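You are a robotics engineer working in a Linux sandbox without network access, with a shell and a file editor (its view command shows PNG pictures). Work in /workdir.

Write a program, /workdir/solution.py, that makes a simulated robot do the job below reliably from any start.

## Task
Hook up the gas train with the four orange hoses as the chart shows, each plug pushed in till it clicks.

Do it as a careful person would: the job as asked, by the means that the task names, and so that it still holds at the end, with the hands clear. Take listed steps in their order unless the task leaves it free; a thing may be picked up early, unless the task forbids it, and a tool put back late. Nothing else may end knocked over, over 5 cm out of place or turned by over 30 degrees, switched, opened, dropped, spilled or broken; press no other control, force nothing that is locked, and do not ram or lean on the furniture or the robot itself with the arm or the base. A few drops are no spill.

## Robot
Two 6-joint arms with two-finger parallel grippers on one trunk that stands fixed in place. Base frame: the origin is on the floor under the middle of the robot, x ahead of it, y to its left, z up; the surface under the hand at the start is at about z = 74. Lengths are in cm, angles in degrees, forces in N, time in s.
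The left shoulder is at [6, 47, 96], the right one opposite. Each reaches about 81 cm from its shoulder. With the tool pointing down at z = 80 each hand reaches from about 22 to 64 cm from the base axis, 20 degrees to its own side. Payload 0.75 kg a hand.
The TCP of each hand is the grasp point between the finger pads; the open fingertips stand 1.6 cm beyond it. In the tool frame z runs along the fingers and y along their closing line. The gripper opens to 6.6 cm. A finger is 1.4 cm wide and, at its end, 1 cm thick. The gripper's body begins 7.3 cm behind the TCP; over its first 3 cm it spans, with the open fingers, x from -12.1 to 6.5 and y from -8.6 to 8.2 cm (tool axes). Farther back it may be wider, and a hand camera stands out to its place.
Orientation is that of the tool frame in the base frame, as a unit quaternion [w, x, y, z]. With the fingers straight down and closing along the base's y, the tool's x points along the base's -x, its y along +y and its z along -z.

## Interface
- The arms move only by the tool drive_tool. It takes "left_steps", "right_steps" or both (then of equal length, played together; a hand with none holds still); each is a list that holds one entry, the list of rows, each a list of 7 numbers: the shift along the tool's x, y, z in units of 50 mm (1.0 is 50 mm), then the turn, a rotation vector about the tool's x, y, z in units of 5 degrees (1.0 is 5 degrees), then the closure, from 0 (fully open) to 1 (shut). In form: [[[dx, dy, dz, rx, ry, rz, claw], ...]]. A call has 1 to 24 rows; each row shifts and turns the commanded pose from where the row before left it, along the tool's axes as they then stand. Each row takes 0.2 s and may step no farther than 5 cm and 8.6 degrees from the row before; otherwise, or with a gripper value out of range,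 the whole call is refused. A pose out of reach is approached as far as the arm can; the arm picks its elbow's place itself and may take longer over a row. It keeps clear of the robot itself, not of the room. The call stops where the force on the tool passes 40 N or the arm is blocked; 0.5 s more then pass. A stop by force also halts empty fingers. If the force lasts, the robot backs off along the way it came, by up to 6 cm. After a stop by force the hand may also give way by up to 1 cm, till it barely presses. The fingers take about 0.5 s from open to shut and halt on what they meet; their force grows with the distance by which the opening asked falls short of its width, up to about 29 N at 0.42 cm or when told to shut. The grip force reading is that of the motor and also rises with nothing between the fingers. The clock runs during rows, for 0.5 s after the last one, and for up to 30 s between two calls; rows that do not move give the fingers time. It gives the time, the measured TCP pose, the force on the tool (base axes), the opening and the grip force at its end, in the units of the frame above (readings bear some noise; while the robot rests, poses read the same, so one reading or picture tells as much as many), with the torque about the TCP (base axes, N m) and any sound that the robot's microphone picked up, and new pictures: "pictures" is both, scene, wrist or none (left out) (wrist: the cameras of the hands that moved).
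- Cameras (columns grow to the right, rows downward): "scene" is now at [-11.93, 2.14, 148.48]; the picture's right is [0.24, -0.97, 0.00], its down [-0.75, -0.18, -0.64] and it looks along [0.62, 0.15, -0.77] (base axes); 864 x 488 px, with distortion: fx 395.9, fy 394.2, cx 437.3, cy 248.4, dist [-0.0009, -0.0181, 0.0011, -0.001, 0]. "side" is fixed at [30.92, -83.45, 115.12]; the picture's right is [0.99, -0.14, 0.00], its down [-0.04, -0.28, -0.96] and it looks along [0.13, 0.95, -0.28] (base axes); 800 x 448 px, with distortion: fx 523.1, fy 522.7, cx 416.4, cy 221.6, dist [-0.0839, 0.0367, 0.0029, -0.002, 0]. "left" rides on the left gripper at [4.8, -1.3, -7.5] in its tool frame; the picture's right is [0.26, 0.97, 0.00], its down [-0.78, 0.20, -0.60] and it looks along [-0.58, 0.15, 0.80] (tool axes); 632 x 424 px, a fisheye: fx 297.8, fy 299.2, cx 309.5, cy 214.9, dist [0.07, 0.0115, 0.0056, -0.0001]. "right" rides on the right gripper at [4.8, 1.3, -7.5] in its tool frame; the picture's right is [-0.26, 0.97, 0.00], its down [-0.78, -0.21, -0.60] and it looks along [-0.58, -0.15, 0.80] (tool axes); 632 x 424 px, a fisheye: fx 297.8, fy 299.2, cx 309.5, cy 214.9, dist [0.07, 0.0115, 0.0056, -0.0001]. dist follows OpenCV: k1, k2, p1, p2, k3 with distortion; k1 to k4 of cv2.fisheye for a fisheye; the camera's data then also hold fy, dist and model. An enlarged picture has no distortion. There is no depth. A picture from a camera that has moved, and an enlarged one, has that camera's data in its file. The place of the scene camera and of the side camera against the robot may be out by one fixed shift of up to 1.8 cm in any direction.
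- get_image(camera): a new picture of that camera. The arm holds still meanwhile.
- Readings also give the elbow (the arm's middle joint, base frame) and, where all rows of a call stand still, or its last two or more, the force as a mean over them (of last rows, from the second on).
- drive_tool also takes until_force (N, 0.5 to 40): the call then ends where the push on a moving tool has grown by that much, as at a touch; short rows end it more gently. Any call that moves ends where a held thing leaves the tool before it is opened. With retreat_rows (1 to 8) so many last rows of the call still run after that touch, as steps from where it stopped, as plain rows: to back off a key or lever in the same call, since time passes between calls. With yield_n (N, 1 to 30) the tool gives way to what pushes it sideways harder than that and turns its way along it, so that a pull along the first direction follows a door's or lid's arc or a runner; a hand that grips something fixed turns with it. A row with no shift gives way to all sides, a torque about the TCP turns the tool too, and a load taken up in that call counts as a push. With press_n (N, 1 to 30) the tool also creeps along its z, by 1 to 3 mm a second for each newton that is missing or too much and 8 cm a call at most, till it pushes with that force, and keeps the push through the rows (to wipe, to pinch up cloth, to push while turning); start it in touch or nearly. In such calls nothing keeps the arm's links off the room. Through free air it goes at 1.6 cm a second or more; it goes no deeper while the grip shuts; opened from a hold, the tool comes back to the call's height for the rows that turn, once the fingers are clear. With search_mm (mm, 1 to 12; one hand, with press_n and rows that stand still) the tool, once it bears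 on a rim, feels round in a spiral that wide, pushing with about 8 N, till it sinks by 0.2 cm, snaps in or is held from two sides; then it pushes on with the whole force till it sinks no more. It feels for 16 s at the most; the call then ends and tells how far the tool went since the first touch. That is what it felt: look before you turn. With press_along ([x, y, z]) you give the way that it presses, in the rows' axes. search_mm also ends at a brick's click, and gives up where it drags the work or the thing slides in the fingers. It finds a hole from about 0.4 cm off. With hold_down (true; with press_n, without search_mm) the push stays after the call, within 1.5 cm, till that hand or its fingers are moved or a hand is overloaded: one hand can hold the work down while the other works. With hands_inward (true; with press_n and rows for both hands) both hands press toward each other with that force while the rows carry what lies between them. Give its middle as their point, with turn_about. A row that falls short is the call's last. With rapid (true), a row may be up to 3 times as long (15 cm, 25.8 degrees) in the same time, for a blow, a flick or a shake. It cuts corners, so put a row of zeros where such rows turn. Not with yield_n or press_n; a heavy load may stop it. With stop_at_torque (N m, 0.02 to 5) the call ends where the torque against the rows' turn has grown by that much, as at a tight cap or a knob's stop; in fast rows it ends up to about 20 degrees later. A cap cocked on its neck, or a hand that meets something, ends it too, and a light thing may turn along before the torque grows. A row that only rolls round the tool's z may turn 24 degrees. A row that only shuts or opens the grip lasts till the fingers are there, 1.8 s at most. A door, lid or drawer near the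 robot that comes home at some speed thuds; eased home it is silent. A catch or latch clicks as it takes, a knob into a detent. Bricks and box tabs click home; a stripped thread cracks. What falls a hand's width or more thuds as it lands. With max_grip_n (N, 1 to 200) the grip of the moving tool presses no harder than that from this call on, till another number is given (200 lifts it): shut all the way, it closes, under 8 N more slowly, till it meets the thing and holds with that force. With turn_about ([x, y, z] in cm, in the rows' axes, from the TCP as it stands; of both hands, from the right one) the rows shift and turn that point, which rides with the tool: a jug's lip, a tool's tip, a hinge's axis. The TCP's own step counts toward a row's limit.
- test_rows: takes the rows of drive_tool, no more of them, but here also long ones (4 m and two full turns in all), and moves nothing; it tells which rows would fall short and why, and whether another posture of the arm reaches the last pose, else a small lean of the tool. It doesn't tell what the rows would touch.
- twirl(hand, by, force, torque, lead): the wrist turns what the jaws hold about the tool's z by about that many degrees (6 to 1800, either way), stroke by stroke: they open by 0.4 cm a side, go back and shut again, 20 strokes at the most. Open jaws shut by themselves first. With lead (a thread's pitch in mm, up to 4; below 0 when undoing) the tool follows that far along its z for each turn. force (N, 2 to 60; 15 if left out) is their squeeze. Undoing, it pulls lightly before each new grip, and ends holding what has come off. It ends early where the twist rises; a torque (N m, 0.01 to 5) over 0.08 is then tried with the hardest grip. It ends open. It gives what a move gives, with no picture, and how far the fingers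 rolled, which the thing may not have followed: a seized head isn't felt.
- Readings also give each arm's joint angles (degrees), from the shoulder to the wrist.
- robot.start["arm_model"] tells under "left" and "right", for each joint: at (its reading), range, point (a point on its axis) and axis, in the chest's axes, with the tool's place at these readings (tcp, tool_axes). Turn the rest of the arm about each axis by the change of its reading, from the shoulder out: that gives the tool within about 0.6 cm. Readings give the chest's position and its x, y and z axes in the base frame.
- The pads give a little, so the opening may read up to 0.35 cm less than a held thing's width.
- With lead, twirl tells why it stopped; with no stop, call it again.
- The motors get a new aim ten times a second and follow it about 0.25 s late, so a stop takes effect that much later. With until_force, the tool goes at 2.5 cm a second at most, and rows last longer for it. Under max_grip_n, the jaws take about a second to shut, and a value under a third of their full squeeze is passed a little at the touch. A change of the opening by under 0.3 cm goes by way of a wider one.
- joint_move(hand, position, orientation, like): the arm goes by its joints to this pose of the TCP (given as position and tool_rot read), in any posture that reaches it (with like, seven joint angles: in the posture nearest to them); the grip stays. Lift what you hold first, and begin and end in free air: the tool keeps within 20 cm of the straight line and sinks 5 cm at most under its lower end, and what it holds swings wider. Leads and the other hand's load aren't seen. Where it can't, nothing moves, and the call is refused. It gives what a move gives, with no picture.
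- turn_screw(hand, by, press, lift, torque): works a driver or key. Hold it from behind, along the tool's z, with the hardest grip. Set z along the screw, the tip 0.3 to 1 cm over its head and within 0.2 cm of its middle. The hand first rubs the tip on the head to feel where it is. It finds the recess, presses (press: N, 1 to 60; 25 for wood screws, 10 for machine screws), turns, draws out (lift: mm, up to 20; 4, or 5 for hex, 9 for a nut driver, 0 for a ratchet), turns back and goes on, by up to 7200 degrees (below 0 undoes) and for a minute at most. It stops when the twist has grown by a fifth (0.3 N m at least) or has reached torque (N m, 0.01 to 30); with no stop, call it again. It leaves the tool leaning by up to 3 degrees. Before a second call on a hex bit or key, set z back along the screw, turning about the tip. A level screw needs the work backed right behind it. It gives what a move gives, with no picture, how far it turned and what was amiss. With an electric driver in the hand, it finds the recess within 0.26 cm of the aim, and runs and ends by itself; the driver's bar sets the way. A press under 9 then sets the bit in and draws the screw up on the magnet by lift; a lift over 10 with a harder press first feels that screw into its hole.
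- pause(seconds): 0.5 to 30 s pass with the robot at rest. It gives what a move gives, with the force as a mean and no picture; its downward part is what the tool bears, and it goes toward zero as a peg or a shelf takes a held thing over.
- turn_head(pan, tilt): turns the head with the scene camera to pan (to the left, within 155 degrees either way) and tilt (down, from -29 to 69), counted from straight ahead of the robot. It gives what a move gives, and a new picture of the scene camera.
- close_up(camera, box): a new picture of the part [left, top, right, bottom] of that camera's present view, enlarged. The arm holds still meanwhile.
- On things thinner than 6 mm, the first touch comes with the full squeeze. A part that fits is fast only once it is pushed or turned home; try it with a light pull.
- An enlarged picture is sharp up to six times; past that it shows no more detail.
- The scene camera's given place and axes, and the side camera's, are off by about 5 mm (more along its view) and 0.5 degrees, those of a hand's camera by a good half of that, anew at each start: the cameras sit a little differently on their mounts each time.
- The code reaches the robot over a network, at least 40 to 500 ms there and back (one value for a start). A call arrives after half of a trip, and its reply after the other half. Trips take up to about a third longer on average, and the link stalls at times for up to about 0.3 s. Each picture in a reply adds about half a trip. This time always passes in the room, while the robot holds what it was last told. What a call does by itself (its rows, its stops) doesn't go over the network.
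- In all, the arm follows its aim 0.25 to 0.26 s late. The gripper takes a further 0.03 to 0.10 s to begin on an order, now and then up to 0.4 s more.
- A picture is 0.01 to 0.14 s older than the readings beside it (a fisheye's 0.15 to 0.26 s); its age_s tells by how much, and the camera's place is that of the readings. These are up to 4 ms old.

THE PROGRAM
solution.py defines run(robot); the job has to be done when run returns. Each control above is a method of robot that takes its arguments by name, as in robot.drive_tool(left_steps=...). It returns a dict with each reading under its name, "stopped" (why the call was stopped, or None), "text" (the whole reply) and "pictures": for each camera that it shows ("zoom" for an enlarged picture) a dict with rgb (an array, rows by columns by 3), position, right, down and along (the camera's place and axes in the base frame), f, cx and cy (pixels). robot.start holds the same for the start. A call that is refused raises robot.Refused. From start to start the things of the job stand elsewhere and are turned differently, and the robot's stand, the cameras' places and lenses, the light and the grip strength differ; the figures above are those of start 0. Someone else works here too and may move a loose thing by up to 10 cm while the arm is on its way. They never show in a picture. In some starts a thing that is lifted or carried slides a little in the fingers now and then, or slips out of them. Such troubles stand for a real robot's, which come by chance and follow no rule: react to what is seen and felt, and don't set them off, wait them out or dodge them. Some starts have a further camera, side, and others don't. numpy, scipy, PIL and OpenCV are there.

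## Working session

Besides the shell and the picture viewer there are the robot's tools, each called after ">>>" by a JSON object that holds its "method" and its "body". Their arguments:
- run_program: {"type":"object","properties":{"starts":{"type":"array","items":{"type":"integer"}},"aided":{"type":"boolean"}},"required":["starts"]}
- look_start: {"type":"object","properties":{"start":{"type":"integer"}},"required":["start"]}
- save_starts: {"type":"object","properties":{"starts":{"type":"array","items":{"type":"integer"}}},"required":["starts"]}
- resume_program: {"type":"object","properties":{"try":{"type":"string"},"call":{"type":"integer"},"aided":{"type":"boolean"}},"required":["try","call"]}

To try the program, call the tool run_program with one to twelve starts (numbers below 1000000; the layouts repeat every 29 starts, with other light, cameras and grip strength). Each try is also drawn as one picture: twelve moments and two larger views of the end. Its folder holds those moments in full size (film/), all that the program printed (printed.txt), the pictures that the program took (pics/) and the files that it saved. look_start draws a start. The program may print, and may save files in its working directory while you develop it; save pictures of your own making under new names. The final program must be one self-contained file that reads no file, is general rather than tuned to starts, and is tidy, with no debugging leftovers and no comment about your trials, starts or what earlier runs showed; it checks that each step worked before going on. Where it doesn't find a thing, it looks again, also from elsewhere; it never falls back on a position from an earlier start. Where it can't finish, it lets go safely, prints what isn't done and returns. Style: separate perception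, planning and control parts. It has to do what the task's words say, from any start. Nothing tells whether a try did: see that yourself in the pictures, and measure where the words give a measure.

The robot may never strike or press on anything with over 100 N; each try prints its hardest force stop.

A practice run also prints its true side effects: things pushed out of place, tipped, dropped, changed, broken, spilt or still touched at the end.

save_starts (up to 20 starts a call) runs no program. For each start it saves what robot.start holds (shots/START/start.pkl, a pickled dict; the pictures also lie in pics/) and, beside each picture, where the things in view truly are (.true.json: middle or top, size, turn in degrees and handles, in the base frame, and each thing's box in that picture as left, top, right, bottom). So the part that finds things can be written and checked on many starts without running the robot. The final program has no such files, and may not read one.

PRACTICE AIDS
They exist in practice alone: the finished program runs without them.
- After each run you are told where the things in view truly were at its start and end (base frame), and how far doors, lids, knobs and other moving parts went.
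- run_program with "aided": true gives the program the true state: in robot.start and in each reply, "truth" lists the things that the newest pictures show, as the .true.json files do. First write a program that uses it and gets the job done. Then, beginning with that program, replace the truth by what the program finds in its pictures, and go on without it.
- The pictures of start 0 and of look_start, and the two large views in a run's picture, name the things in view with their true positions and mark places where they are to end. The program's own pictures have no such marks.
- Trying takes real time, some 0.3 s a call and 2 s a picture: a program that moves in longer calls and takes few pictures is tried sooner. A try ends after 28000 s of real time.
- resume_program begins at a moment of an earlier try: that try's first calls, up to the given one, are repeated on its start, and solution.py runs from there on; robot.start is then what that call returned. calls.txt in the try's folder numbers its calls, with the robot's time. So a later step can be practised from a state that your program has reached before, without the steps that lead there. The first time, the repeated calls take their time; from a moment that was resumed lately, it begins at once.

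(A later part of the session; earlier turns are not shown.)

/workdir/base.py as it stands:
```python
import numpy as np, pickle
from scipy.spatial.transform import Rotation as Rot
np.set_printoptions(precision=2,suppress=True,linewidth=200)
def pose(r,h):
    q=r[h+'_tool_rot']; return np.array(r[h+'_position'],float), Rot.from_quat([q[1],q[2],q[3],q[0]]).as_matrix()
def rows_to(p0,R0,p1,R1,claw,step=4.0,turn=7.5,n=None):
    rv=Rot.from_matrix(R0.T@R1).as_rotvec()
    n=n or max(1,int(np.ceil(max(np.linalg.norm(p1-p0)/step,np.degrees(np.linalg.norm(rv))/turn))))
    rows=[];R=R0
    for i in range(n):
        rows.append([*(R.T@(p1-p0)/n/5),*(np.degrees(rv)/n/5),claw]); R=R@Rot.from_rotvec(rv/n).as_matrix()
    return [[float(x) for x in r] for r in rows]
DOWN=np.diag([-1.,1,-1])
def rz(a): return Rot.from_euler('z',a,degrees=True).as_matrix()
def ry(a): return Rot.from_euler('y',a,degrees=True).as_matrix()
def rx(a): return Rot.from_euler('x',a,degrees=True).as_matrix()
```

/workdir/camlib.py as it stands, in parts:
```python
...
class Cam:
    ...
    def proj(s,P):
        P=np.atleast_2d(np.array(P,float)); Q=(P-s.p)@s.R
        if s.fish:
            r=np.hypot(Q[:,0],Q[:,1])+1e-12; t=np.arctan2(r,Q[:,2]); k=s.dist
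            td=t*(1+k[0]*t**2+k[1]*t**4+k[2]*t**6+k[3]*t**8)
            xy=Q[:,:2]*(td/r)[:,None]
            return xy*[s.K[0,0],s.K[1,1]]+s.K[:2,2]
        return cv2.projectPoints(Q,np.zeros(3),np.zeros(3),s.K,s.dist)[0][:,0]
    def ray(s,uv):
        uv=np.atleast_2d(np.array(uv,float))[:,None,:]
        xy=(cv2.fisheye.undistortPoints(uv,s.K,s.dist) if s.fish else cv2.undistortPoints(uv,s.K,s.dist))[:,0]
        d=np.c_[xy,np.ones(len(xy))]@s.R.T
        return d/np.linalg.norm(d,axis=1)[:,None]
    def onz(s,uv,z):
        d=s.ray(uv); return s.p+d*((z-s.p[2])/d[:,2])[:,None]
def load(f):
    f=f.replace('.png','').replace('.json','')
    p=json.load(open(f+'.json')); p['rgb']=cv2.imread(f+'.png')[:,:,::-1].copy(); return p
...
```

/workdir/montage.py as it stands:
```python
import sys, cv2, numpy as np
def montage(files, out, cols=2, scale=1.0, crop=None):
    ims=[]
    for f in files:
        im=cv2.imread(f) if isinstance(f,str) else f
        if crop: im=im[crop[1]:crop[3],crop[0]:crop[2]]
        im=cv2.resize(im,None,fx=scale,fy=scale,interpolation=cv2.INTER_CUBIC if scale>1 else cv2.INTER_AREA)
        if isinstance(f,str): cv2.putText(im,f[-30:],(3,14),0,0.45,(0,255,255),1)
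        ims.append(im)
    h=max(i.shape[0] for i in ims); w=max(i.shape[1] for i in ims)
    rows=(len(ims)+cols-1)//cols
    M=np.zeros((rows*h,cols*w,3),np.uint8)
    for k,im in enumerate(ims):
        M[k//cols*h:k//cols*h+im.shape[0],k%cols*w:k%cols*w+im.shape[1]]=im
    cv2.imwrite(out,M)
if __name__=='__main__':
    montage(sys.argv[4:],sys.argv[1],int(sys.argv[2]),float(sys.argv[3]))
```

View /workdir/v/a.png

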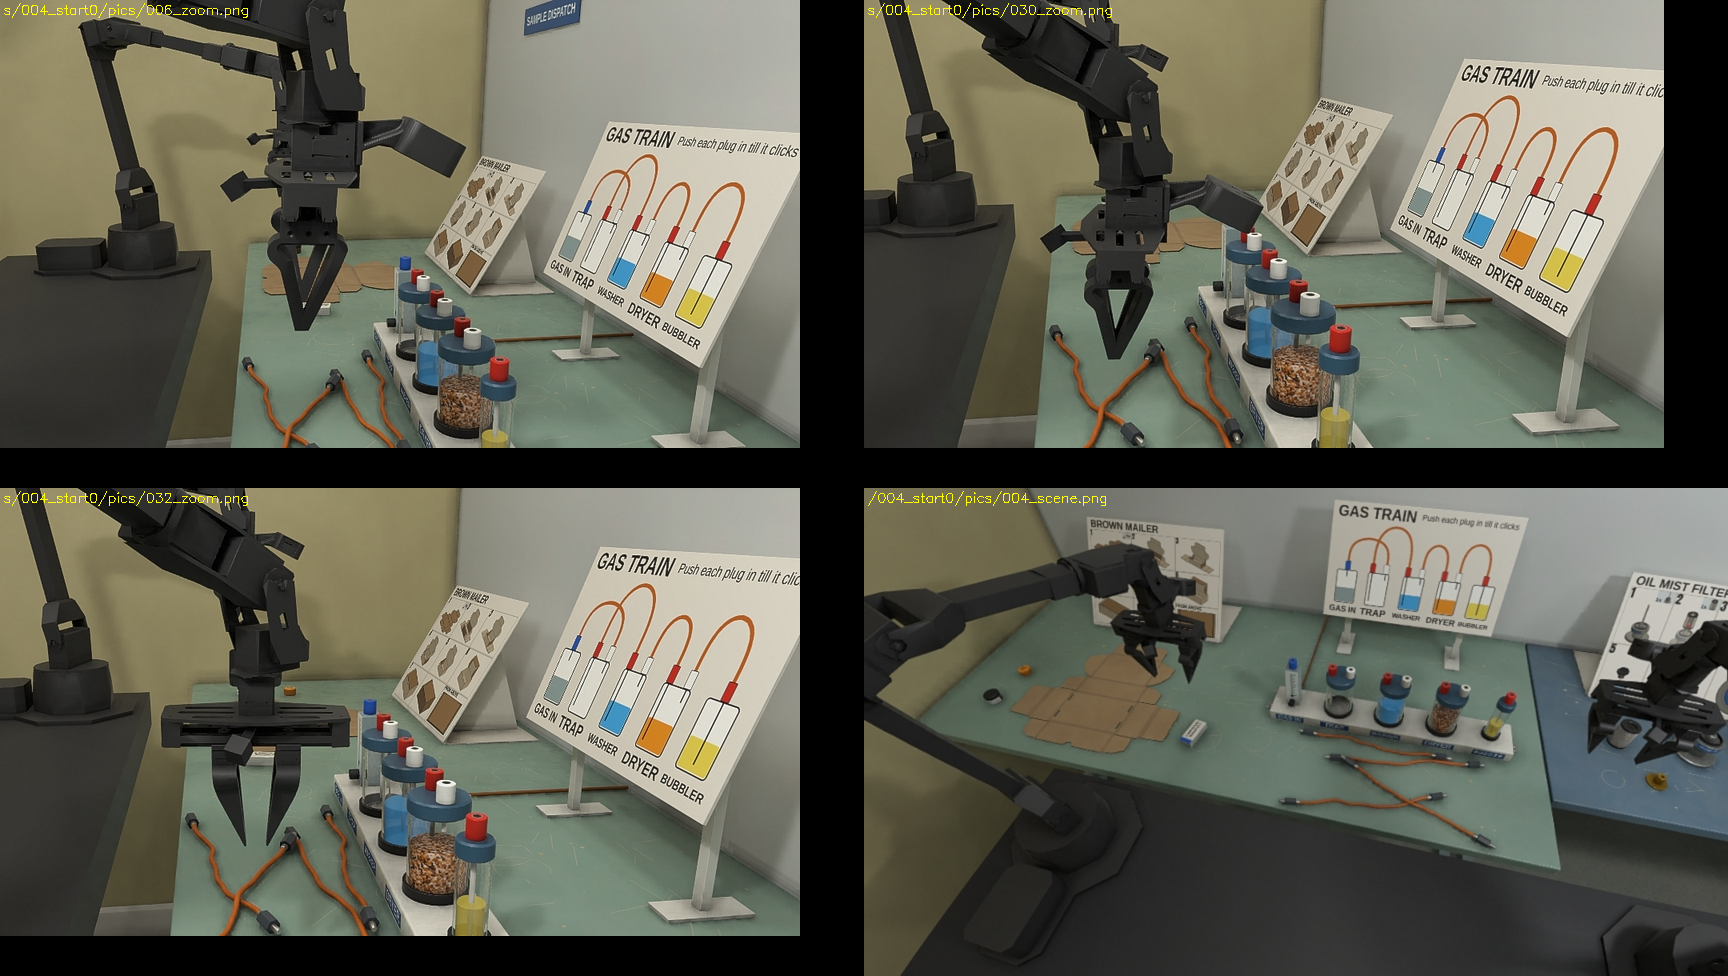

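```bash
cd /workdir; python3 - <<'E'
from camlib import *
np.set_printoptions(precision=2,suppress=True,linewidth=200)
c=Cam(load('runs/004_start0/pics/006_zoom'))
def ony(c,uv,y):
    d=c.ray(uv)[0]; return c.p+d*(y-c.p[1])/d[1]
tip=ony(c,(303,329),-34.7-3.3); print(tip)
for n,uv,dy in [('mount lo',(452,177),-2),('mount out',(466,141),-2),('mount top',(425,115),-2),('mount in',(405,152),-2),('arm',(363,150),0),('cam',(235,200),1.3),('cam out',(220,185),1.3),('finger wide l',(270,250),-4.5),('finger wide r',(340,250),-4.5),('rail l',(283,220),-8.4),('rail r',(333,220),-8.4),('railtop',(280,180),-8.4)]:
    P=ony(c,uv,-34.7+dy); print(n, 'x',round(-(P[0]-tip[0]),1),'z',round(1.6-(P[2]-tip[2]),1))
s=Cam(load('runs/004_start0/pics/004_scene'))
for z in (80,82,83,83.3,84):
    print(z,s.onz([(1050-864,768-488),(1727-864,915-488)],z))
c=Cam(load('runs/004_start0/pics/006_zoom'))
s0=Cam(load('shots/0/pics/000_scene')); sd=Cam(load('shots/0/pics/000_side'))
s3=Cam(load('shots/3/pics/000_scene'))
print(c.onz([(210,252),(167,445)],83.3))
d=pickle.load(open('shots/0/start.pkl','rb'))
for h in ('left','right'):
    m=d['arm_model'][h]; P=np.array(m['point']); print(np.linalg.norm(np.diff(np.vstack([P,m['tcp']]),axis=0),axis=1))
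E
```

```text
[ 33.57 -38.    99.42]
mount lo x -10.9 z -8.9
mount out x -11.8 z -11.4
mount top x -8.8 z -13.2
mount in x -7.5 z -10.7
arm x -4.8 z -10.7
cam x 4.5 z -7.1
cam out x 5.6 z -8.2
finger wide l x 2.2 z -4.5
finger wide r x -2.6 z -4.4
rail l x 1.4 z -7.2
rail r x -1.7 z -7.1
railtop x 1.5 z -9.6
80 [[ 21.98  64.91  80.  ]
 [ 22.03 -63.55  80.  ]]
82 [[ 20.99  63.08  82.  ]
 [ 21.04 -61.63  82.  ]]
83 [[ 20.5   62.16  83.  ]
 [ 20.54 -60.67  83.  ]]
83.3 [[ 20.35  61.89  83.3 ]
 [ 20.4  -60.39  83.3 ]]
84 [[ 20.    61.25  84.  ]
 [ 20.05 -59.71  84.  ]]
[[ 19.41  63.14  83.3 ]
 [ 21.05 -23.76  83.3 ]]
[ 4.8   0.   30.59 20.    9.99 10.47  9.5 ]
[ 4.81  0.   30.58 20.01 10.   10.48  9.49]
```

```bash
cd /workdir; cat >> base.py <<'E'
def unit(v): v=np.array(v,float); return v/np.linalg.norm(v)
class Dev:
    def __init__(s,robot):
        s.robot=robot; s.r=robot.start; s.cmd={h:pose(s.r,h) for h in ('left','right')}; s.claw={h:(0.0 if s.r[h+'_width']>6 else 1.0 if s.r[h+'_grip_force']>5 else 1-s.r[h+'_width']/6.6) for h in ('left','right')}
    def show(s,h,tag=''):
        r=s.r; pm,Rm=pose(r,h); p,R=s.cmd[h]
        print(tag,r['time'],h,pm,'err',pm-p,np.degrees(Rot.from_matrix(Rm@R.T).as_rotvec()),'F',r[h+'_wrist_force'],'w',r[h+'_width'],r[h+'_grip_force'],r[h+'_joint angles'],r['stopped'],[l for l in r['text'].split('\n') if not l.startswith(('left_','right_','time','chest','head')) and 'joints allow' not in l])
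    def go(s,h,p=None,R=None,claw=None,step=4.0,turn=7.5,n=None,tag='',**kw):
        p0,R0=s.cmd[h]; p=p0 if p is None else np.array(p,float); R=R0 if R is None else R
        if claw is not None: s.claw[h]=claw
        rows=rows_to(p0,R0,p,R,s.claw[h],step,turn,n)
        for i in range(0,len(rows),24):
            k=dict(kw)
            if i+24<len(rows): k.pop('pictures',None)
            s.r=s.robot.drive_tool(**{h+'_steps':[rows[i:i+24]]},**k)
            if s.r['stopped']: break
        s.cmd[h]=(p,R); s.show(h,tag)
        if s.r['stopped'] or 'press_n' in kw: s.cmd[h]=pose(s.r,h)
        return s.r
    def truth(s,name='hose plug'):
        for t in s.r.get('truth',[]) if not isinstance(s.r.get('truth'),dict) else s.r['truth']['things']:
            if t['name']==name: print('   ',t['centre'],t.get('yaw'),t.get('tilt'))
def grasp_frame(nose,back,alpha):
    """tool frame whose z makes alpha with the nose; back = direction from which the tool comes"""
    nose=unit(nose); a=-unit(back-nose*(np.dot(back,nose))); al=np.radians(alpha)
    z=np.cos(al)*nose+np.sin(al)*a; x=np.sin(al)*nose-np.cos(al)*a
    return np.c_[x,np.cross(z,x),z]
E
cat base.py > solution.py; cat >> solution.py <<'E'
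def run(robot):
    d=Dev(robot); print(type(d.r['truth'])); d.truth()
    c=np.array([36.0,-25.9,74.75]); nose=unit([0.035,-1,0])
    R=grasp_frame(nose,np.array([0,0,1.]),60); z=R[:,2]
    d.go('left',[33,30,105])
    g=c-1.3*z
    d.go('right',g-12*z+[0,0,3],R,claw=0.45,pictures='both')
    d.go('right',g-5*z,pictures='both')
    robot.close_up(camera='right',box=[160,60,460,360])
    robot.close_up(camera='side',box=[300,180,600,448])
    d.go('right',g-1.5*z,pictures='wrist')
    d.go('right',g+[0,0,-1.0],until_force=6,step=0.5,pictures='wrist')
    robot.close_up(camera='side',box=[300,280,500,448])
    d.go('right',d.cmd['right'][0]+[0,0,0.3])
    d.go('right',claw=1,pictures='wrist')
    robot.close_up(camera='right',box=[210,110,410,310])
    d.go('right',d.cmd['right'][0]+[0,0,6],step=2,pictures='both'); d.truth()
    robot.close_up(camera='side',box=[250,180,600,448])
    d.go('right',d.cmd['right'][0]+[0,5,12],step=2,pictures='both'); d.truth()
    robot.close_up(camera='side',box=[200,100,600,448])
    R2=grasp_frame([0,0,-1.],np.array([-0.5,-1,0]),60)
    d.go('right',[38,-10,97],R2,step=2,pictures='both'); d.truth()
    robot.close_up(camera='side',box=[200,50,650,448])
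    robot.close_up(camera='right',box=[210,60,410,260])
    d.go('right',[38,-10,108],R2,step=2,pictures='both'); d.truth()
    robot.close_up(camera='side',box=[200,20,650,420])
E
```

```text
(no output)
```

>>> {"method": "run_program", "body": {"starts": [6], "aided": true}}

```text
start 6: the program ran to its end; ended at 27 s after 20 calls; force stops 0; side effects: gt hose2 b is still touched; picture: runs/005_start6/film.png
truly, at the start (base frame, cm): orange hose middle [41.7, 7.8, 74.4]; hose plug middle [39.7, 23.2, 74.7], turned -173.0 degrees; hose plug middle [43.7, -7.6, 74.7], turned -173.0 degrees; orange hose middle [40.2, -6.9, 74.4]; hose plug middle [38.6, 8.6, 74.7], turned -174.0 degrees; hose plug middle [41.9, -22.3, 74.7], turned -174.0 degrees; orange hose middle [35.5, -10.4, 74.4]; hose plug middle [34.9, 5.1, 74.7], turned -178.0 degrees; hose plug middle [36.0, -25.9, 74.7], turned -178.0 degrees; orange hose middle [28.1, -14.7, 74.4]; hose plug middle [27.7, 0.8, 74.7], turned -178.0 degrees; hose plug middle [28.5, -30.2, 74.7], turned -178.0 degrees; ampoule case middle [38.5, 42.0, 74.9], turned -10.0 degrees
truly, at the end (base frame, cm): orange hose middle [41.7, 7.8, 74.4]; hose plug middle [39.7, 23.2, 74.7], turned -173.0 degrees; hose plug middle [43.7, -7.6, 74.7], turned -173.0 degrees; orange hose middle [40.2, -6.9, 74.4]; hose plug middle [38.6, 8.6, 74.7], turned -174.0 degrees; hose plug middle [41.9, -22.3, 74.7], turned -174.0 degrees; orange hose middle [43.2, -1.2, 106.4]; hose plug middle [47.3, 5.6, 94.7], turned 150.0 degrees; hose plug middle [38.4, -9.1, 105.4], turned 153.0 degrees; orange hose middle [28.1, -14.7, 74.4]; hose plug middle [27.7, 0.8, 74.7], turned -178.0 degrees; hose plug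 middle [28.5, -30.2, 74.7], turned -178.0 degrees; ampoule case middle [38.5, 42.0, 74.9], turned -10.0 degrees; brown mailer right inner wall middle [39.8, 51.3, 74.1], turned to 0.0 degrees (shut 90.0, open 0.0); brown mailer right wall top middle [39.8, 54.5, 74.1], turned to 0.0 degrees (shut 90.0, open 0.0); brown mailer right outer wall middle [39.8, 57.7, 74.1], turned to -0.0 degrees (shut 90.0, open 0.0)
truly, parts that move: brown mailer right inner wall turns from 90 (shut) to 0 (open) degrees: 0 at the start, 0 to 0 on the way, 0 at the end; brown mailer right wall top turns from 90 (shut) to 0 (open) degrees: 0 at the start, 0 to 0 on the way, 0 at the end; brown mailer right outer wall turns from 90 (shut) to 0 (open) degrees: -0 at the start, -0 to -0 on the way, -0 at the end
1 right [ 35.87 -24.5   75.89] err [-0.11  0.75  1.01] [0.76 0.23 0.37] F [-1.1, -0.9, -0.8] w 3.59 0.2 [47.5, 39.1, 0.0, 98.6, -22.1, 65.8, -31.6] stopped in row 5 (right hand): the force on the tool changed by as much as was asked; the commanded pose now lies on the row's line, as far along as the tool got ["stopped in row 5 (right hand): the force on the tool changed by as much as was asked; the commanded pose now lies on the row's line, as far along as the tool got"]
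 12.6 right [ 35.85 -24.65  75.97] err [-0.02 -0.15 -0.22] [-0.51  0.15 -0.04] F [1.6, 0.3, -2.2] w 3.59 0.0 [47.5, 39.1, 0.0, 98.6, -22.2, 66.2, -31.6] None []
 13.8 right [ 35.82 -24.65  75.97] err [-0.05 -0.15 -0.22] [-0.36  0.27 -0.24] F [0.4, 1.4, -0.4] w 1.58 32.5 [47.5, 39.1, 0.0, 98.6, -22.1, 66.2, -31.6] None []
 15.7 right [ 35.75 -24.77  81.58] err [-0.12 -0.27 -0.61] [-0.77  0.31 -0.33] F [1.7, 2.6, -2.8] w 1.58 33.0 [47.5, 31.9, 0.0, 98.6, -21.1, 73.4, -34.3] None []
    [39.7, 23.2, 74.7] -173.0 90
    [43.7, -7.6, 74.7] -173.0 90
    [38.6, 8.6, 74.7] -174.0 90
    [41.9, -22.3, 74.7] -174.0 90
    [34.9, 4.3, 74.8] -179.0 84
    [35.7, -26.1, 80.4] -179.0 91
    [27.7, 0.8, 74.7] -178.0 90
    [28.5, -30.2, 74.7] -178.0 90
 18.6 right [ 35.82 -19.86  93.15] err [-0.05 -0.36 -1.04] [-1.29  0.65 -0.93] F [-0.1, -0.6, -3.7] w 1.58 32.5 [51.4, 27.8, 0.0, 80.6, -18.7, 96.1, -38.3] None []
    [39.7, 23.2, 74.7] -173.0 90
    [43.7, -7.6, 74.7] -173.0 90
    [38.6, 8.6, 74.7] -174.0 90
    [41.9, -22.3, 74.7] -174.0 90
    [35.0, 4.2, 75.6] -179.0 51
    [35.8, -21.2, 92.0] -180.0 91
    [27.7, 0.8, 74.7] -178.0 90
    [28.5, -30.2, 74.7] -178.0 90
 22.9 right [ 38.18 -10.02  97.24] err [ 0.18 -0.02  0.24] [-0.2  -0.46 -0.53] F [0.5, -0.1, 2.1] w 1.58 32.7 [41.7, 5.0, 0.0, 122.2, 106.2, 18.9, -118.6] None []
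    [39.7, 23.2, 74.7] -173.0 90
    [43.7, -7.6, 74.7] -173.0 90
    [38.6, 8.6, 74.7] -174.0 90
    [41.9, -22.3, 74.7] -174.0 90
    [43.7, 9.6, 87.4] 177.0 26
    [38.5, -9.1, 95.6] 153.0 2
    [27.7, 0.8, 74.7] -178.0 90
    [28.5, -30.2, 74.7] -178.0 90
 26.0 right [ 37.92 -10.11 106.8 ] err [-0.08 -0.11 -1.2 ] [-1.2   0.95 -0.25] F [0.0, -0.2, -3.1] w 1.58 33.2 [41.7, -3.8, 0.0, 111.4, 50.6, 24.0, -59.4] None []
    [39.7, 23.2, 74.7] -173.0 90
    [43.7, -7.6, 74.7] -173.0 90
    [38.6, 8.6, 74.7] -174.0 90
    [41.9, -22.3, 74.7] -174.0 90
    [48.5, 4.8, 94.9] 141.0 17
    [38.4, -9.1, 105.4] 153.0 3
    [27.7, 0.8, 74.7] -178.0 90
    [28.5, -30.2, 74.7] -178.0 90
```

```bash
cd /workdir; head -14 runs/005_start6/printed.txt | tail -5| cut -c1-200; ls runs/005_start6/pics/*.png | xargs -n1 basename | tr '\n' ' '; cd runs/005_start6/pics; python3 /workdir/montage.py /workdir/v/a.png 3 0.8 *zoom.png
```

```text
 1.7 left [ 33.12  29.78 104.99] err [ 0.12 -0.22 -0.01] [-0.46 -0.11  0.12] F [3.7, -2.5, 1.4] w 6.61 0.1 [32.5, -6.6, 0.0, 99.5, -0.2, 88.0, 32.4] None []
 5.1 right [ 35.66 -18.96  89.76] err [-0.11  0.29  0.49] [ 0.93 -0.25 -0.17] F [0.1, 0.5, 1.3] w 3.59 0.1 [52.2, 30.1, 0.0, 83.1, -18.3, 90.0, -35.8] None []
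 6.8 right [ 35.94 -22.23  80.82] err [0.05 0.52 0.61] [0.9  0.1  0.49] F [0.6, 0.9, 2.5] w 3.59 0.0 [49.4, 35.1, 0.0, 93.9, -20.2, 74.2, -33.6] None []
 8.9 right [ 36.15 -24.19  77.87] err [0.2  0.31 0.7 ] [0.92 0.08 0.41] F [-0.1, 0.1, 2.2] w 3.59 0.2 [47.5, 36.9, 0.0, 97.8, -21.6, 68.4, -32.7] None []
 11.1 right [ 35.87 -24.5   75.89] err [-0.11  0.75  1.01] [0.76 0.23 0.37] F [-1.1, -0.9, -0.8] w 3.59 0.2 [47.5, 39.1, 0.0, 98.6, -22.1, 65.8, -31.6] stopped in row 5 (right hand): the force on the 
000_left.png 000_right.png 000_scene.png 000_side.png 002_right.png 002_scene.png 003_right.png 003_scene.png 004_zoom.png 005_zoom.png 006_right.png 007_right.png 008_zoom.png 011_right.png 012_zoom.png 013_right.png 013_scene.png 014_zoom.png 015_right.png 015_scene.png 016_zoom.png 017_right.png 017_scene.png 018_zoom.png 019_zoom.png 020_right.png 020_scene.png 021_zoom.png 
```

View /workdir/v/a.png

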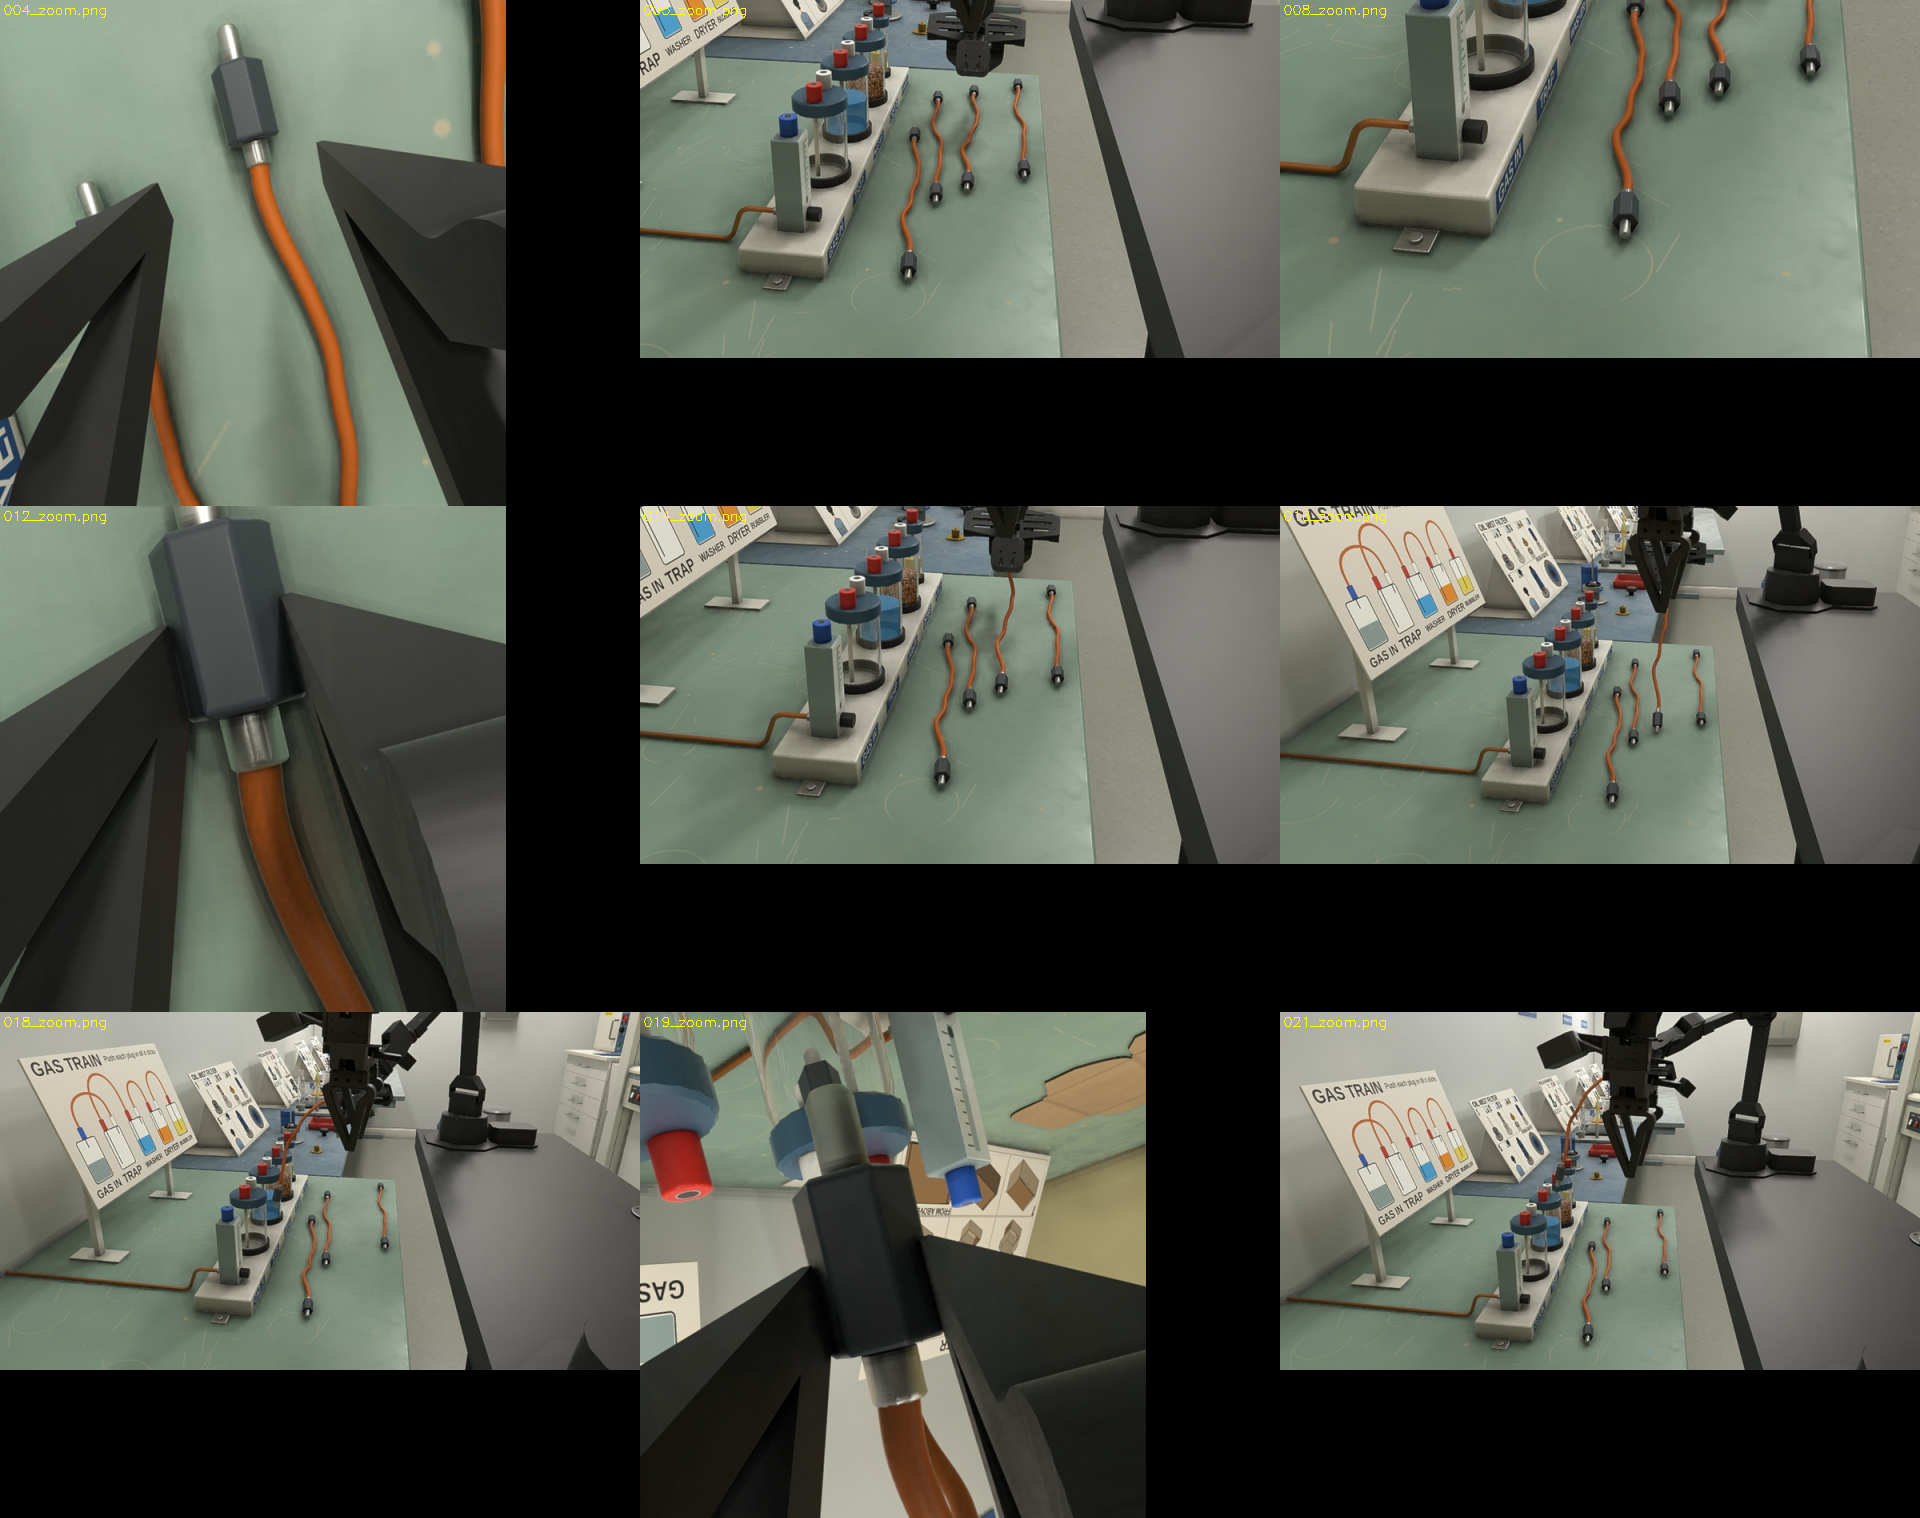

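```bash
cd /workdir; tail -3 runs/005_start6/calls.txt; cat base.py > solution.py; cat >> solution.py <<'E'
def run(robot):
    d=Dev(robot)
    def rep(tag):
        r=robot.get_image(camera='scene'); T=r['truth']; T=T['things'] if isinstance(T,dict) else T
        P=[t for t in T if t['name']=='hose plug' and t['centre'][2]>76]
        if len(P)==2:
            a,b=np.array(P[1]['centre']),np.array(P[0]['centre']); v=b-a
            print(tag,'head %.0f dist %.1f dz %.1f'%(np.degrees(np.arctan2(v[1],v[0])),np.hypot(*v[:2]),v[2]),[(t['yaw'],t['tilt']) for t in P])
        else: print(tag,P)
    d.go('left',[30,45,105])
    d.go('right',[38,-15,110],step=1)
    for head in (63,90,110,63,20,-10,63):
        R2=grasp_frame([0,0,-1.],-np.array([np.cos(np.radians(head)),np.sin(np.radians(head)),0]),60)
        d.go('right',None,R2,turn=4)
        for t in (0.5,0.5,1,3,8):
            robot.pause(seconds=t); rep(f'{head} +{t}')
E
```

```text
18 23.9 s close_up
19 26.0 s drive_tool
20 26.6 s close_up
```

>>> {"method": "resume_program", "body": {"try": "005_start6", "call": 19, "aided": true}}

```text
start 6: the program ran to its end; ended at 181 s after 79 calls; force stops 0; side effects: gt hose2 b is still touched; picture: runs/006_start6/film.png
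truly, at the start (base frame, cm): orange hose middle [41.7, 7.8, 74.4]; hose plug middle [39.7, 23.2, 74.7], turned -173.0 degrees; hose plug middle [43.7, -7.6, 74.7], turned -173.0 degrees; orange hose middle [40.2, -6.9, 74.4]; hose plug middle [38.6, 8.6, 74.7], turned -174.0 degrees; hose plug middle [41.9, -22.3, 74.7], turned -174.0 degrees; orange hose middle [35.5, -10.4, 74.4]; hose plug middle [34.9, 5.1, 74.7], turned -178.0 degrees; hose plug middle [36.0, -25.9, 74.7], turned -178.0 degrees; orange hose middle [28.1, -14.7, 74.4]; hose plug middle [27.7, 0.8, 74.7], turned -178.0 degrees; hose plug middle [28.5, -30.2, 74.7], turned -178.0 degrees; ampoule case middle [38.5, 42.0, 74.9], turned -10.0 degrees
truly, at the end (base frame, cm): orange hose middle [41.7, 7.8, 74.4]; hose plug middle [39.7, 23.2, 74.7], turned -173.0 degrees; hose plug middle [43.7, -7.6, 74.7], turned -173.0 degrees; orange hose middle [40.2, -6.9, 74.4]; hose plug middle [38.6, 8.6, 74.7], turned -174.0 degrees; hose plug middle [41.9, -22.3, 74.7], turned -174.0 degrees; orange hose middle [42.5, -5.8, 109.9]; hose plug middle [46.0, 1.4, 98.1], turned 158.0 degrees; hose plug middle [38.3, -14.1, 109.3], turned 153.0 degrees; orange hose middle [28.1, -14.7, 74.4]; hose plug middle [27.7, 0.8, 74.7], turned -178.0 degrees; hose plug middle [28.5, -30.2, 74.7], turned -178.0 degrees; ampoule case middle [38.5, 42.0, 74.9], turned -10.0 degrees; brown mailer right inner wall middle [39.8, 51.3, 74.1], turned to 0.0 degrees (shut 90.0, open 0.0); brown mailer right front ear middle [31.6, 58.6, 74.1], turned to -0.0 degrees (shut 90.0, open 0.0); brown mailer right wall top middle [39.8, 54.5, 74.1], turned to 0.0 degrees (shut 90.0, open 0.0)
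truly, parts that move: brown mailer right inner wall turns from 90 (shut) to 0 (open) degrees: 0 at the start, 0 to 0 on the way, 0 at the end; brown mailer right wall top turns from 90 (shut) to 0 (open) degrees: 0 at the start, 0 to 0 on the way, 0 at the end; brown mailer right outer wall turns from 90 (shut) to 0 (open) degrees: -0 at the start, -0 to -0 on the way, -0 at the end; brown mailer right front ear turns from 90 (shut) to 0 (open) degrees: -0 at the start, -0 to -0 on the way, -0 at the end
0 dist 17.4 dz -10.6 [(-175.0, 19), (179.0, 2)]
90 +3 head 90 dist 17.4 dz -10.7 [(-175.0, 19), (179.0, 2)]
90 +8 head 91 dist 17.4 dz -10.7 [(-174.0, 19), (179.0, 2)]
 72.7 right [ 37.84 -15.   110.86] err [-0.16  0.    0.86] [ 0.85 -0.38 -0.37] F [-5.3, -2.4, -1.5] w 1.56 32.8 [22.5, 9.8, 0.0, 87.7, 61.1, 83.6, -95.8] None []
110 +0.5 head 111 dist 17.5 dz -10.8 [(-153.0, 19), (-161.0, 2)]
110 +0.5 head 111 dist 17.4 dz -10.8 [(-153.0, 19), (-161.0, 2)]
110 +1 head 111 dist 17.4 dz -10.9 [(-153.0, 19), (-161.0, 2)]
110 +3 head 111 dist 17.4 dz -10.9 [(-153.0, 19), (-161.0, 2)]
110 +8 head 112 dist 17.3 dz -10.9 [(-153.0, 19), (-161.0, 2)]
 94.8 right [ 38.15 -14.87 110.58] err [0.15 0.13 0.58] [ 0.63 -0.75  0.21] F [4.3, 1.9, -0.3] w 1.56 33.5 [34.4, -11.2, 0.0, 113.2, 52.9, 31.7, -63.8] None []
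63 +0.5 head 64 dist 17.4 dz -10.8 [(158.0, 19), (153.0, 2)]
63 +0.5 head 64 dist 17.4 dz -10.7 [(159.0, 19), (153.0, 2)]
63 +1 head 64 dist 17.4 dz -10.8 [(159.0, 19), (153.0, 2)]
63 +3 head 64 dist 17.4 dz -10.8 [(159.0, 19), (153.0, 2)]
63 +8 head 64 dist 17.5 dz -10.8 [(159.0, 19), (153.0, 2)]
 116.8 right [ 37.96 -15.25 110.75] err [-0.04 -0.25  0.75] [ 0.72 -0.92  0.01] F [-0.8, -4.6, -1.2] w 1.56 32.7 [58.8, -10.0, 0.0, 111.8, -58.6, 39.8, 73.1] None []
20 +0.5 head 18 dist 17.3 dz -11.0 [(110.0, 19), (111.0, 3)]
20 +0.5 head 19 dist 17.3 dz -11.0 [(110.0, 19), (111.0, 3)]
20 +1 head 19 dist 17.3 dz -11.0 [(110.0, 19), (111.0, 3)]
20 +3 head 18 dist 17.3 dz -11.1 [(110.0, 19), (111.0, 3)]
20 +8 head 18 dist 17.3 dz -11.1 [(110.0, 19), (111.0, 3)]
 138.1 right [ 37.94 -15.18 110.88] err [-0.06 -0.18  0.88] [ 0.45 -1.1   0.11] F [-2.6, -5.6, -1.8] w 1.56 33.1 [67.0, 4.1, 0.0, 95.3, -62.3, 73.7, 92.6] None []
-10 +0.5 head -14 dist 17.3 dz -11.0 [(76.0, 19), (82.0, 4)]
-10 +0.5 head -13 dist 17.3 dz -11.1 [(77.0, 19), (82.0, 4)]
-10 +1 head -13 dist 17.3 dz -11.1 [(78.0, 19), (82.0, 4)]
-10 +3 head -13 dist 17.3 dz -11.2 [(77.0, 19), (82.0, 4)]
-10 +8 head -13 dist 17.3 dz -11.2 [(77.0, 19), (82.0, 4)]
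 161.6 right [ 37.77 -15.07 110.61] err [-0.23 -0.07  0.61] [ 0.5  -0.51 -0.14] F [-4.2, -2.2, -1.5] w 1.56 32.8 [34.7, -12.1, 0.0, 114.1, 52.3, 31.3, -62.8] None []
63 +0.5 head 64 dist 17.4 dz -11.2 [(158.0, 19), (153.0, 3)]
63 +0.5 head 64 dist 17.3 dz -11.3 [(158.0, 19), (153.0, 3)]
63 +1 head 64 dist 17.3 dz -11.3 [(158.0, 19), (153.0, 3)]
63 +3 head 64 dist 17.3 dz -11.3 [(158.0, 19), (153.0, 3)]
63 +8 head 64 dist 17.3 dz -11.2 [(158.0, 18), (153.0, 3)]
```

```bash
cd /workdir; cat >> base.py <<'E'
SIDE={'left':1,'right':-1}
R0=np.array([[0,0,1.],[0,1,0],[-1,0,0]])
LIM=np.array([[-175,175],[-104,70],[0,0],[2,178],[-175,175],[-105,126],[-175,175.]])
def fk(h,q):
    m=-SIDE[h]; S=np.array([6,47.*SIDE[h],96]); W=rz(m*q[0])
    E=S+W@ry(q[1]+11.31)@[0,0,30.59]; F=W@ry(q[1]+q[3]-90); Wr=E+F@[30,0,0]
    R=F@rx(m*q[4])@ry(q[5])@rx(m*q[6])@R0
    return Wr+19.97*R[:,2],R
def ik(h,p,R):
    m=-SIDE[h]; w=p-19.97*R[:,2]-np.array([6,47.*SIDE[h],96]); r=np.hypot(w[0],w[1]); D=np.linalg.norm(w)
    if D>60.4: return []
    q1=np.degrees(np.arctan2(w[1],w[0])); el=np.degrees(np.arctan2(w[2],r))
    a=np.degrees(np.arccos((30.59**2+D*D-900)/(2*30.59*D))); b=np.degrees(np.arccos((900+D*D-30.59**2)/(60*D)))
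    q2=90-el-a-11.31; pf=b-el; q4=pf+90-q2
    M=(rz(q1)@ry(pf)).T@R@R0.T
    a5,a6,a7=Rot.from_matrix(M).as_euler('XYX',degrees=True)
    wrap=lambda x:(x+180)%360-180
    return [np.array([m*q1,q2,0,q4,m*a5,a6,m*a7]),np.array([m*q1,q2,0,q4,m*wrap(a5+180),-a6,m*wrap(a7+180)])]
def hd(a): return np.array([np.cos(np.radians(a)),np.sin(np.radians(a)),0])
E
python3 - <<'E'
exec(open('base.py').read())
print(fk('right',[41.7, 5.0, 0.0, 122.2, 106.2, 18.9, -118.6]),fk('left',[50.8, 11.6, 0.0, 75.4, 0.0, 94.2, 50.6])[0])
print(ik('right',*fk('right',[41.7, 5.0, 0.0, 122.2, 106.2, 18.9, -118.6])))
for al in (45,60,75):
  print('alpha',al)
  for y in (-38,-26,-14,-4,8):
    s=''
    for head in (-20,-10,0,10,20,30,40,50,60):
        R=grasp_frame([0,0,-1.],-hd(head),al); q=ik('right',np.array([54,y,93.]),R)
        s+='  [%4.0f %3.0f e%3.0f]'%(q[0][4],q[0][5],q[0][3]) if q else '  [      --     ]'
    print('%4d'%y,s)
E
```

```text
(array([ 38.17, -10.01,  97.24]), array([[-0.22, -0.89,  0.4 ],
       [-0.45,  0.45,  0.77],
       [-0.87, -0.01, -0.5 ]])) [ 32.2   14.88 105.78]
[array([  41.7,    5. ,    0. ,  122.2,  106.2,   18.9, -118.6]), array([ 41.7,   5. ,   0. , 122.2, -73.8, -18.9,  61.4])]
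alpha 45
 -38   [ -58  34 e111]  [ -57  24 e114]  [ -46  15 e117]  [  -4   9 e117]  [  43  14 e117]  [  56  23 e115]  [  58  32 e112]  [  57  42 e107]  [  55  51 e102]
 -26   [ -54  47 e 96]  [ -55  38 e101]  [ -53  28 e105]  [ -44  19 e108]  [ -17  12 e109]  [  27  14 e109]  [  48  21 e107]  [  54  30 e104]  [  54  40 e100]
 -14   [ -48  62 e 71]  [ -49  51 e 79]  [ -48  41 e 85]  [ -45  32 e 89]  [ -35  24 e 92]  [ -14  18 e 94]  [  16  18 e 94]  [  37  24 e 92]  [  45  33 e 89]
  -4   [ -43  81 e 25]  [ -43  67 e 46]  [ -43  55 e 57]  [ -40  45 e 65]  [ -34  36 e 70]  [ -22  29 e 73]  [  -4  25 e 75]  [  16  27 e 74]  [  31  33 e 72]
   8   [      --     ]  [      --     ]  [      --     ]  [      --     ]  [      --     ]  [      --     ]  [ -10  49 e 25]  [   1  47 e 28]  [  12  51 e 24]
alpha 60
 -38   [ -95  38 e119]  [-111  29 e123]  [-135  20 e126]  [-177  16 e127]  [ 140  20 e126]  [ 113  28 e124]  [  97  37 e120]  [  85  46 e114]  [  77  56 e108]
 -26   [ -79  50 e103]  [ -89  40 e109]  [-101  30 e114]  [-122  21 e117]  [-160  14 e119]  [ 147  15 e119]  [ 115  23 e117]  [  97  33 e113]  [  86  43 e108]
 -14   [ -68  62 e 78]  [ -74  51 e 87]  [ -81  40 e 94]  [ -91  29 e 99]  [-106  18 e103]  [-143   9 e105]  [ 137  10 e104]  [ 104  19 e102]  [  89  30 e 99]
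  -4   [ -61  75 e 40]  [ -64  62 e 57]  [ -68  49 e 68]  [ -73  38 e 76]  [ -78  26 e 82]  [ -84  14 e 86]  [ -93   2 e 88]  [  86  10 e 87]  [  80  21 e 84]
   8   [      --     ]  [      --     ]  [      --     ]  [      --     ]  [ -52  42 e 39]  [ -48  29 e 49]  [ -33  19 e 54]  [   5  15 e 55]  [  38  21 e 53]
alpha 75
 -38   [-117  53 e124]  [-135  48 e128]  [-155  44 e132]  [-179  43 e133]  [ 158  44 e132]  [ 137  47 e129]  [ 119  53 e124]  [ 105  59 e118]  [  93  66 e111]
 -26   [ -99  60 e107]  [-112  53 e114]  [-128  46 e119]  [-148  42 e123]  [-171  39 e125]  [ 165  40 e124]  [ 142  43 e122]  [ 123  48 e118]  [ 108  55 e112]
 -14   [ -86  68 e 81]  [ -95  58 e 91]  [-107  50 e 99]  [-123  42 e105]  [-143  36 e109]  [-168  33 e111]  [ 165  33 e111]  [ 141  37 e109]  [ 121  43 e104]
  -4   [ -78  76 e 45]  [ -84  64 e 62]  [ -93  54 e 74]  [-104  44 e 83]  [-120  35 e 89]  [-143  28 e 93]  [-174  25 e 95]  [ 154  26 e 94]  [ 128  32 e 91]
   8   [      --     ]  [      --     ]  [      --     ]  [ -79  50 e 35]  [ -89  37 e 51]  [-103  25 e 60]  [-129  15 e 65]  [ 172  11 e 66]  [ 121  17 e 64]
```

```bash
cd /workdir; cat base.py camlib.py > solution.py; cat >> solution.py <<'E'
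def zoom(robot,cam,c,pts,m=4):
    uv=c.proj(pts); lo=uv.min(0)-m; hi=uv.max(0)+m
    return robot.close_up(camera=cam,box=[int(lo[0]),int(lo[1]),int(hi[0]),int(hi[1])])
def run(robot):
    d=Dev(robot)
    rows={}
    for h in ('left','right'):
        p,R=d.cmd[h]; rows[h+'_steps']=[rows_to(p,R,np.array([30,45*SIDE[h],106.]),DOWN,0,n=12)]
    robot.drive_tool(**rows)
    r=robot.turn_head(pan=0,tilt=52); c=Cam(r['pictures']['scene'])
    zoom(robot,'scene',c,[[18,42,74],[18,-42,74],[56,38,92],[56,-42,92]])
    zoom(robot,'scene',c,[[44,36,90],[44,-5,90],[58,36,90],[58,-5,90]])
    zoom(robot,'scene',c,[[44,0,90],[44,-41,90],[58,0,90],[58,-41,90]])
E
```

```text
(no output)
```

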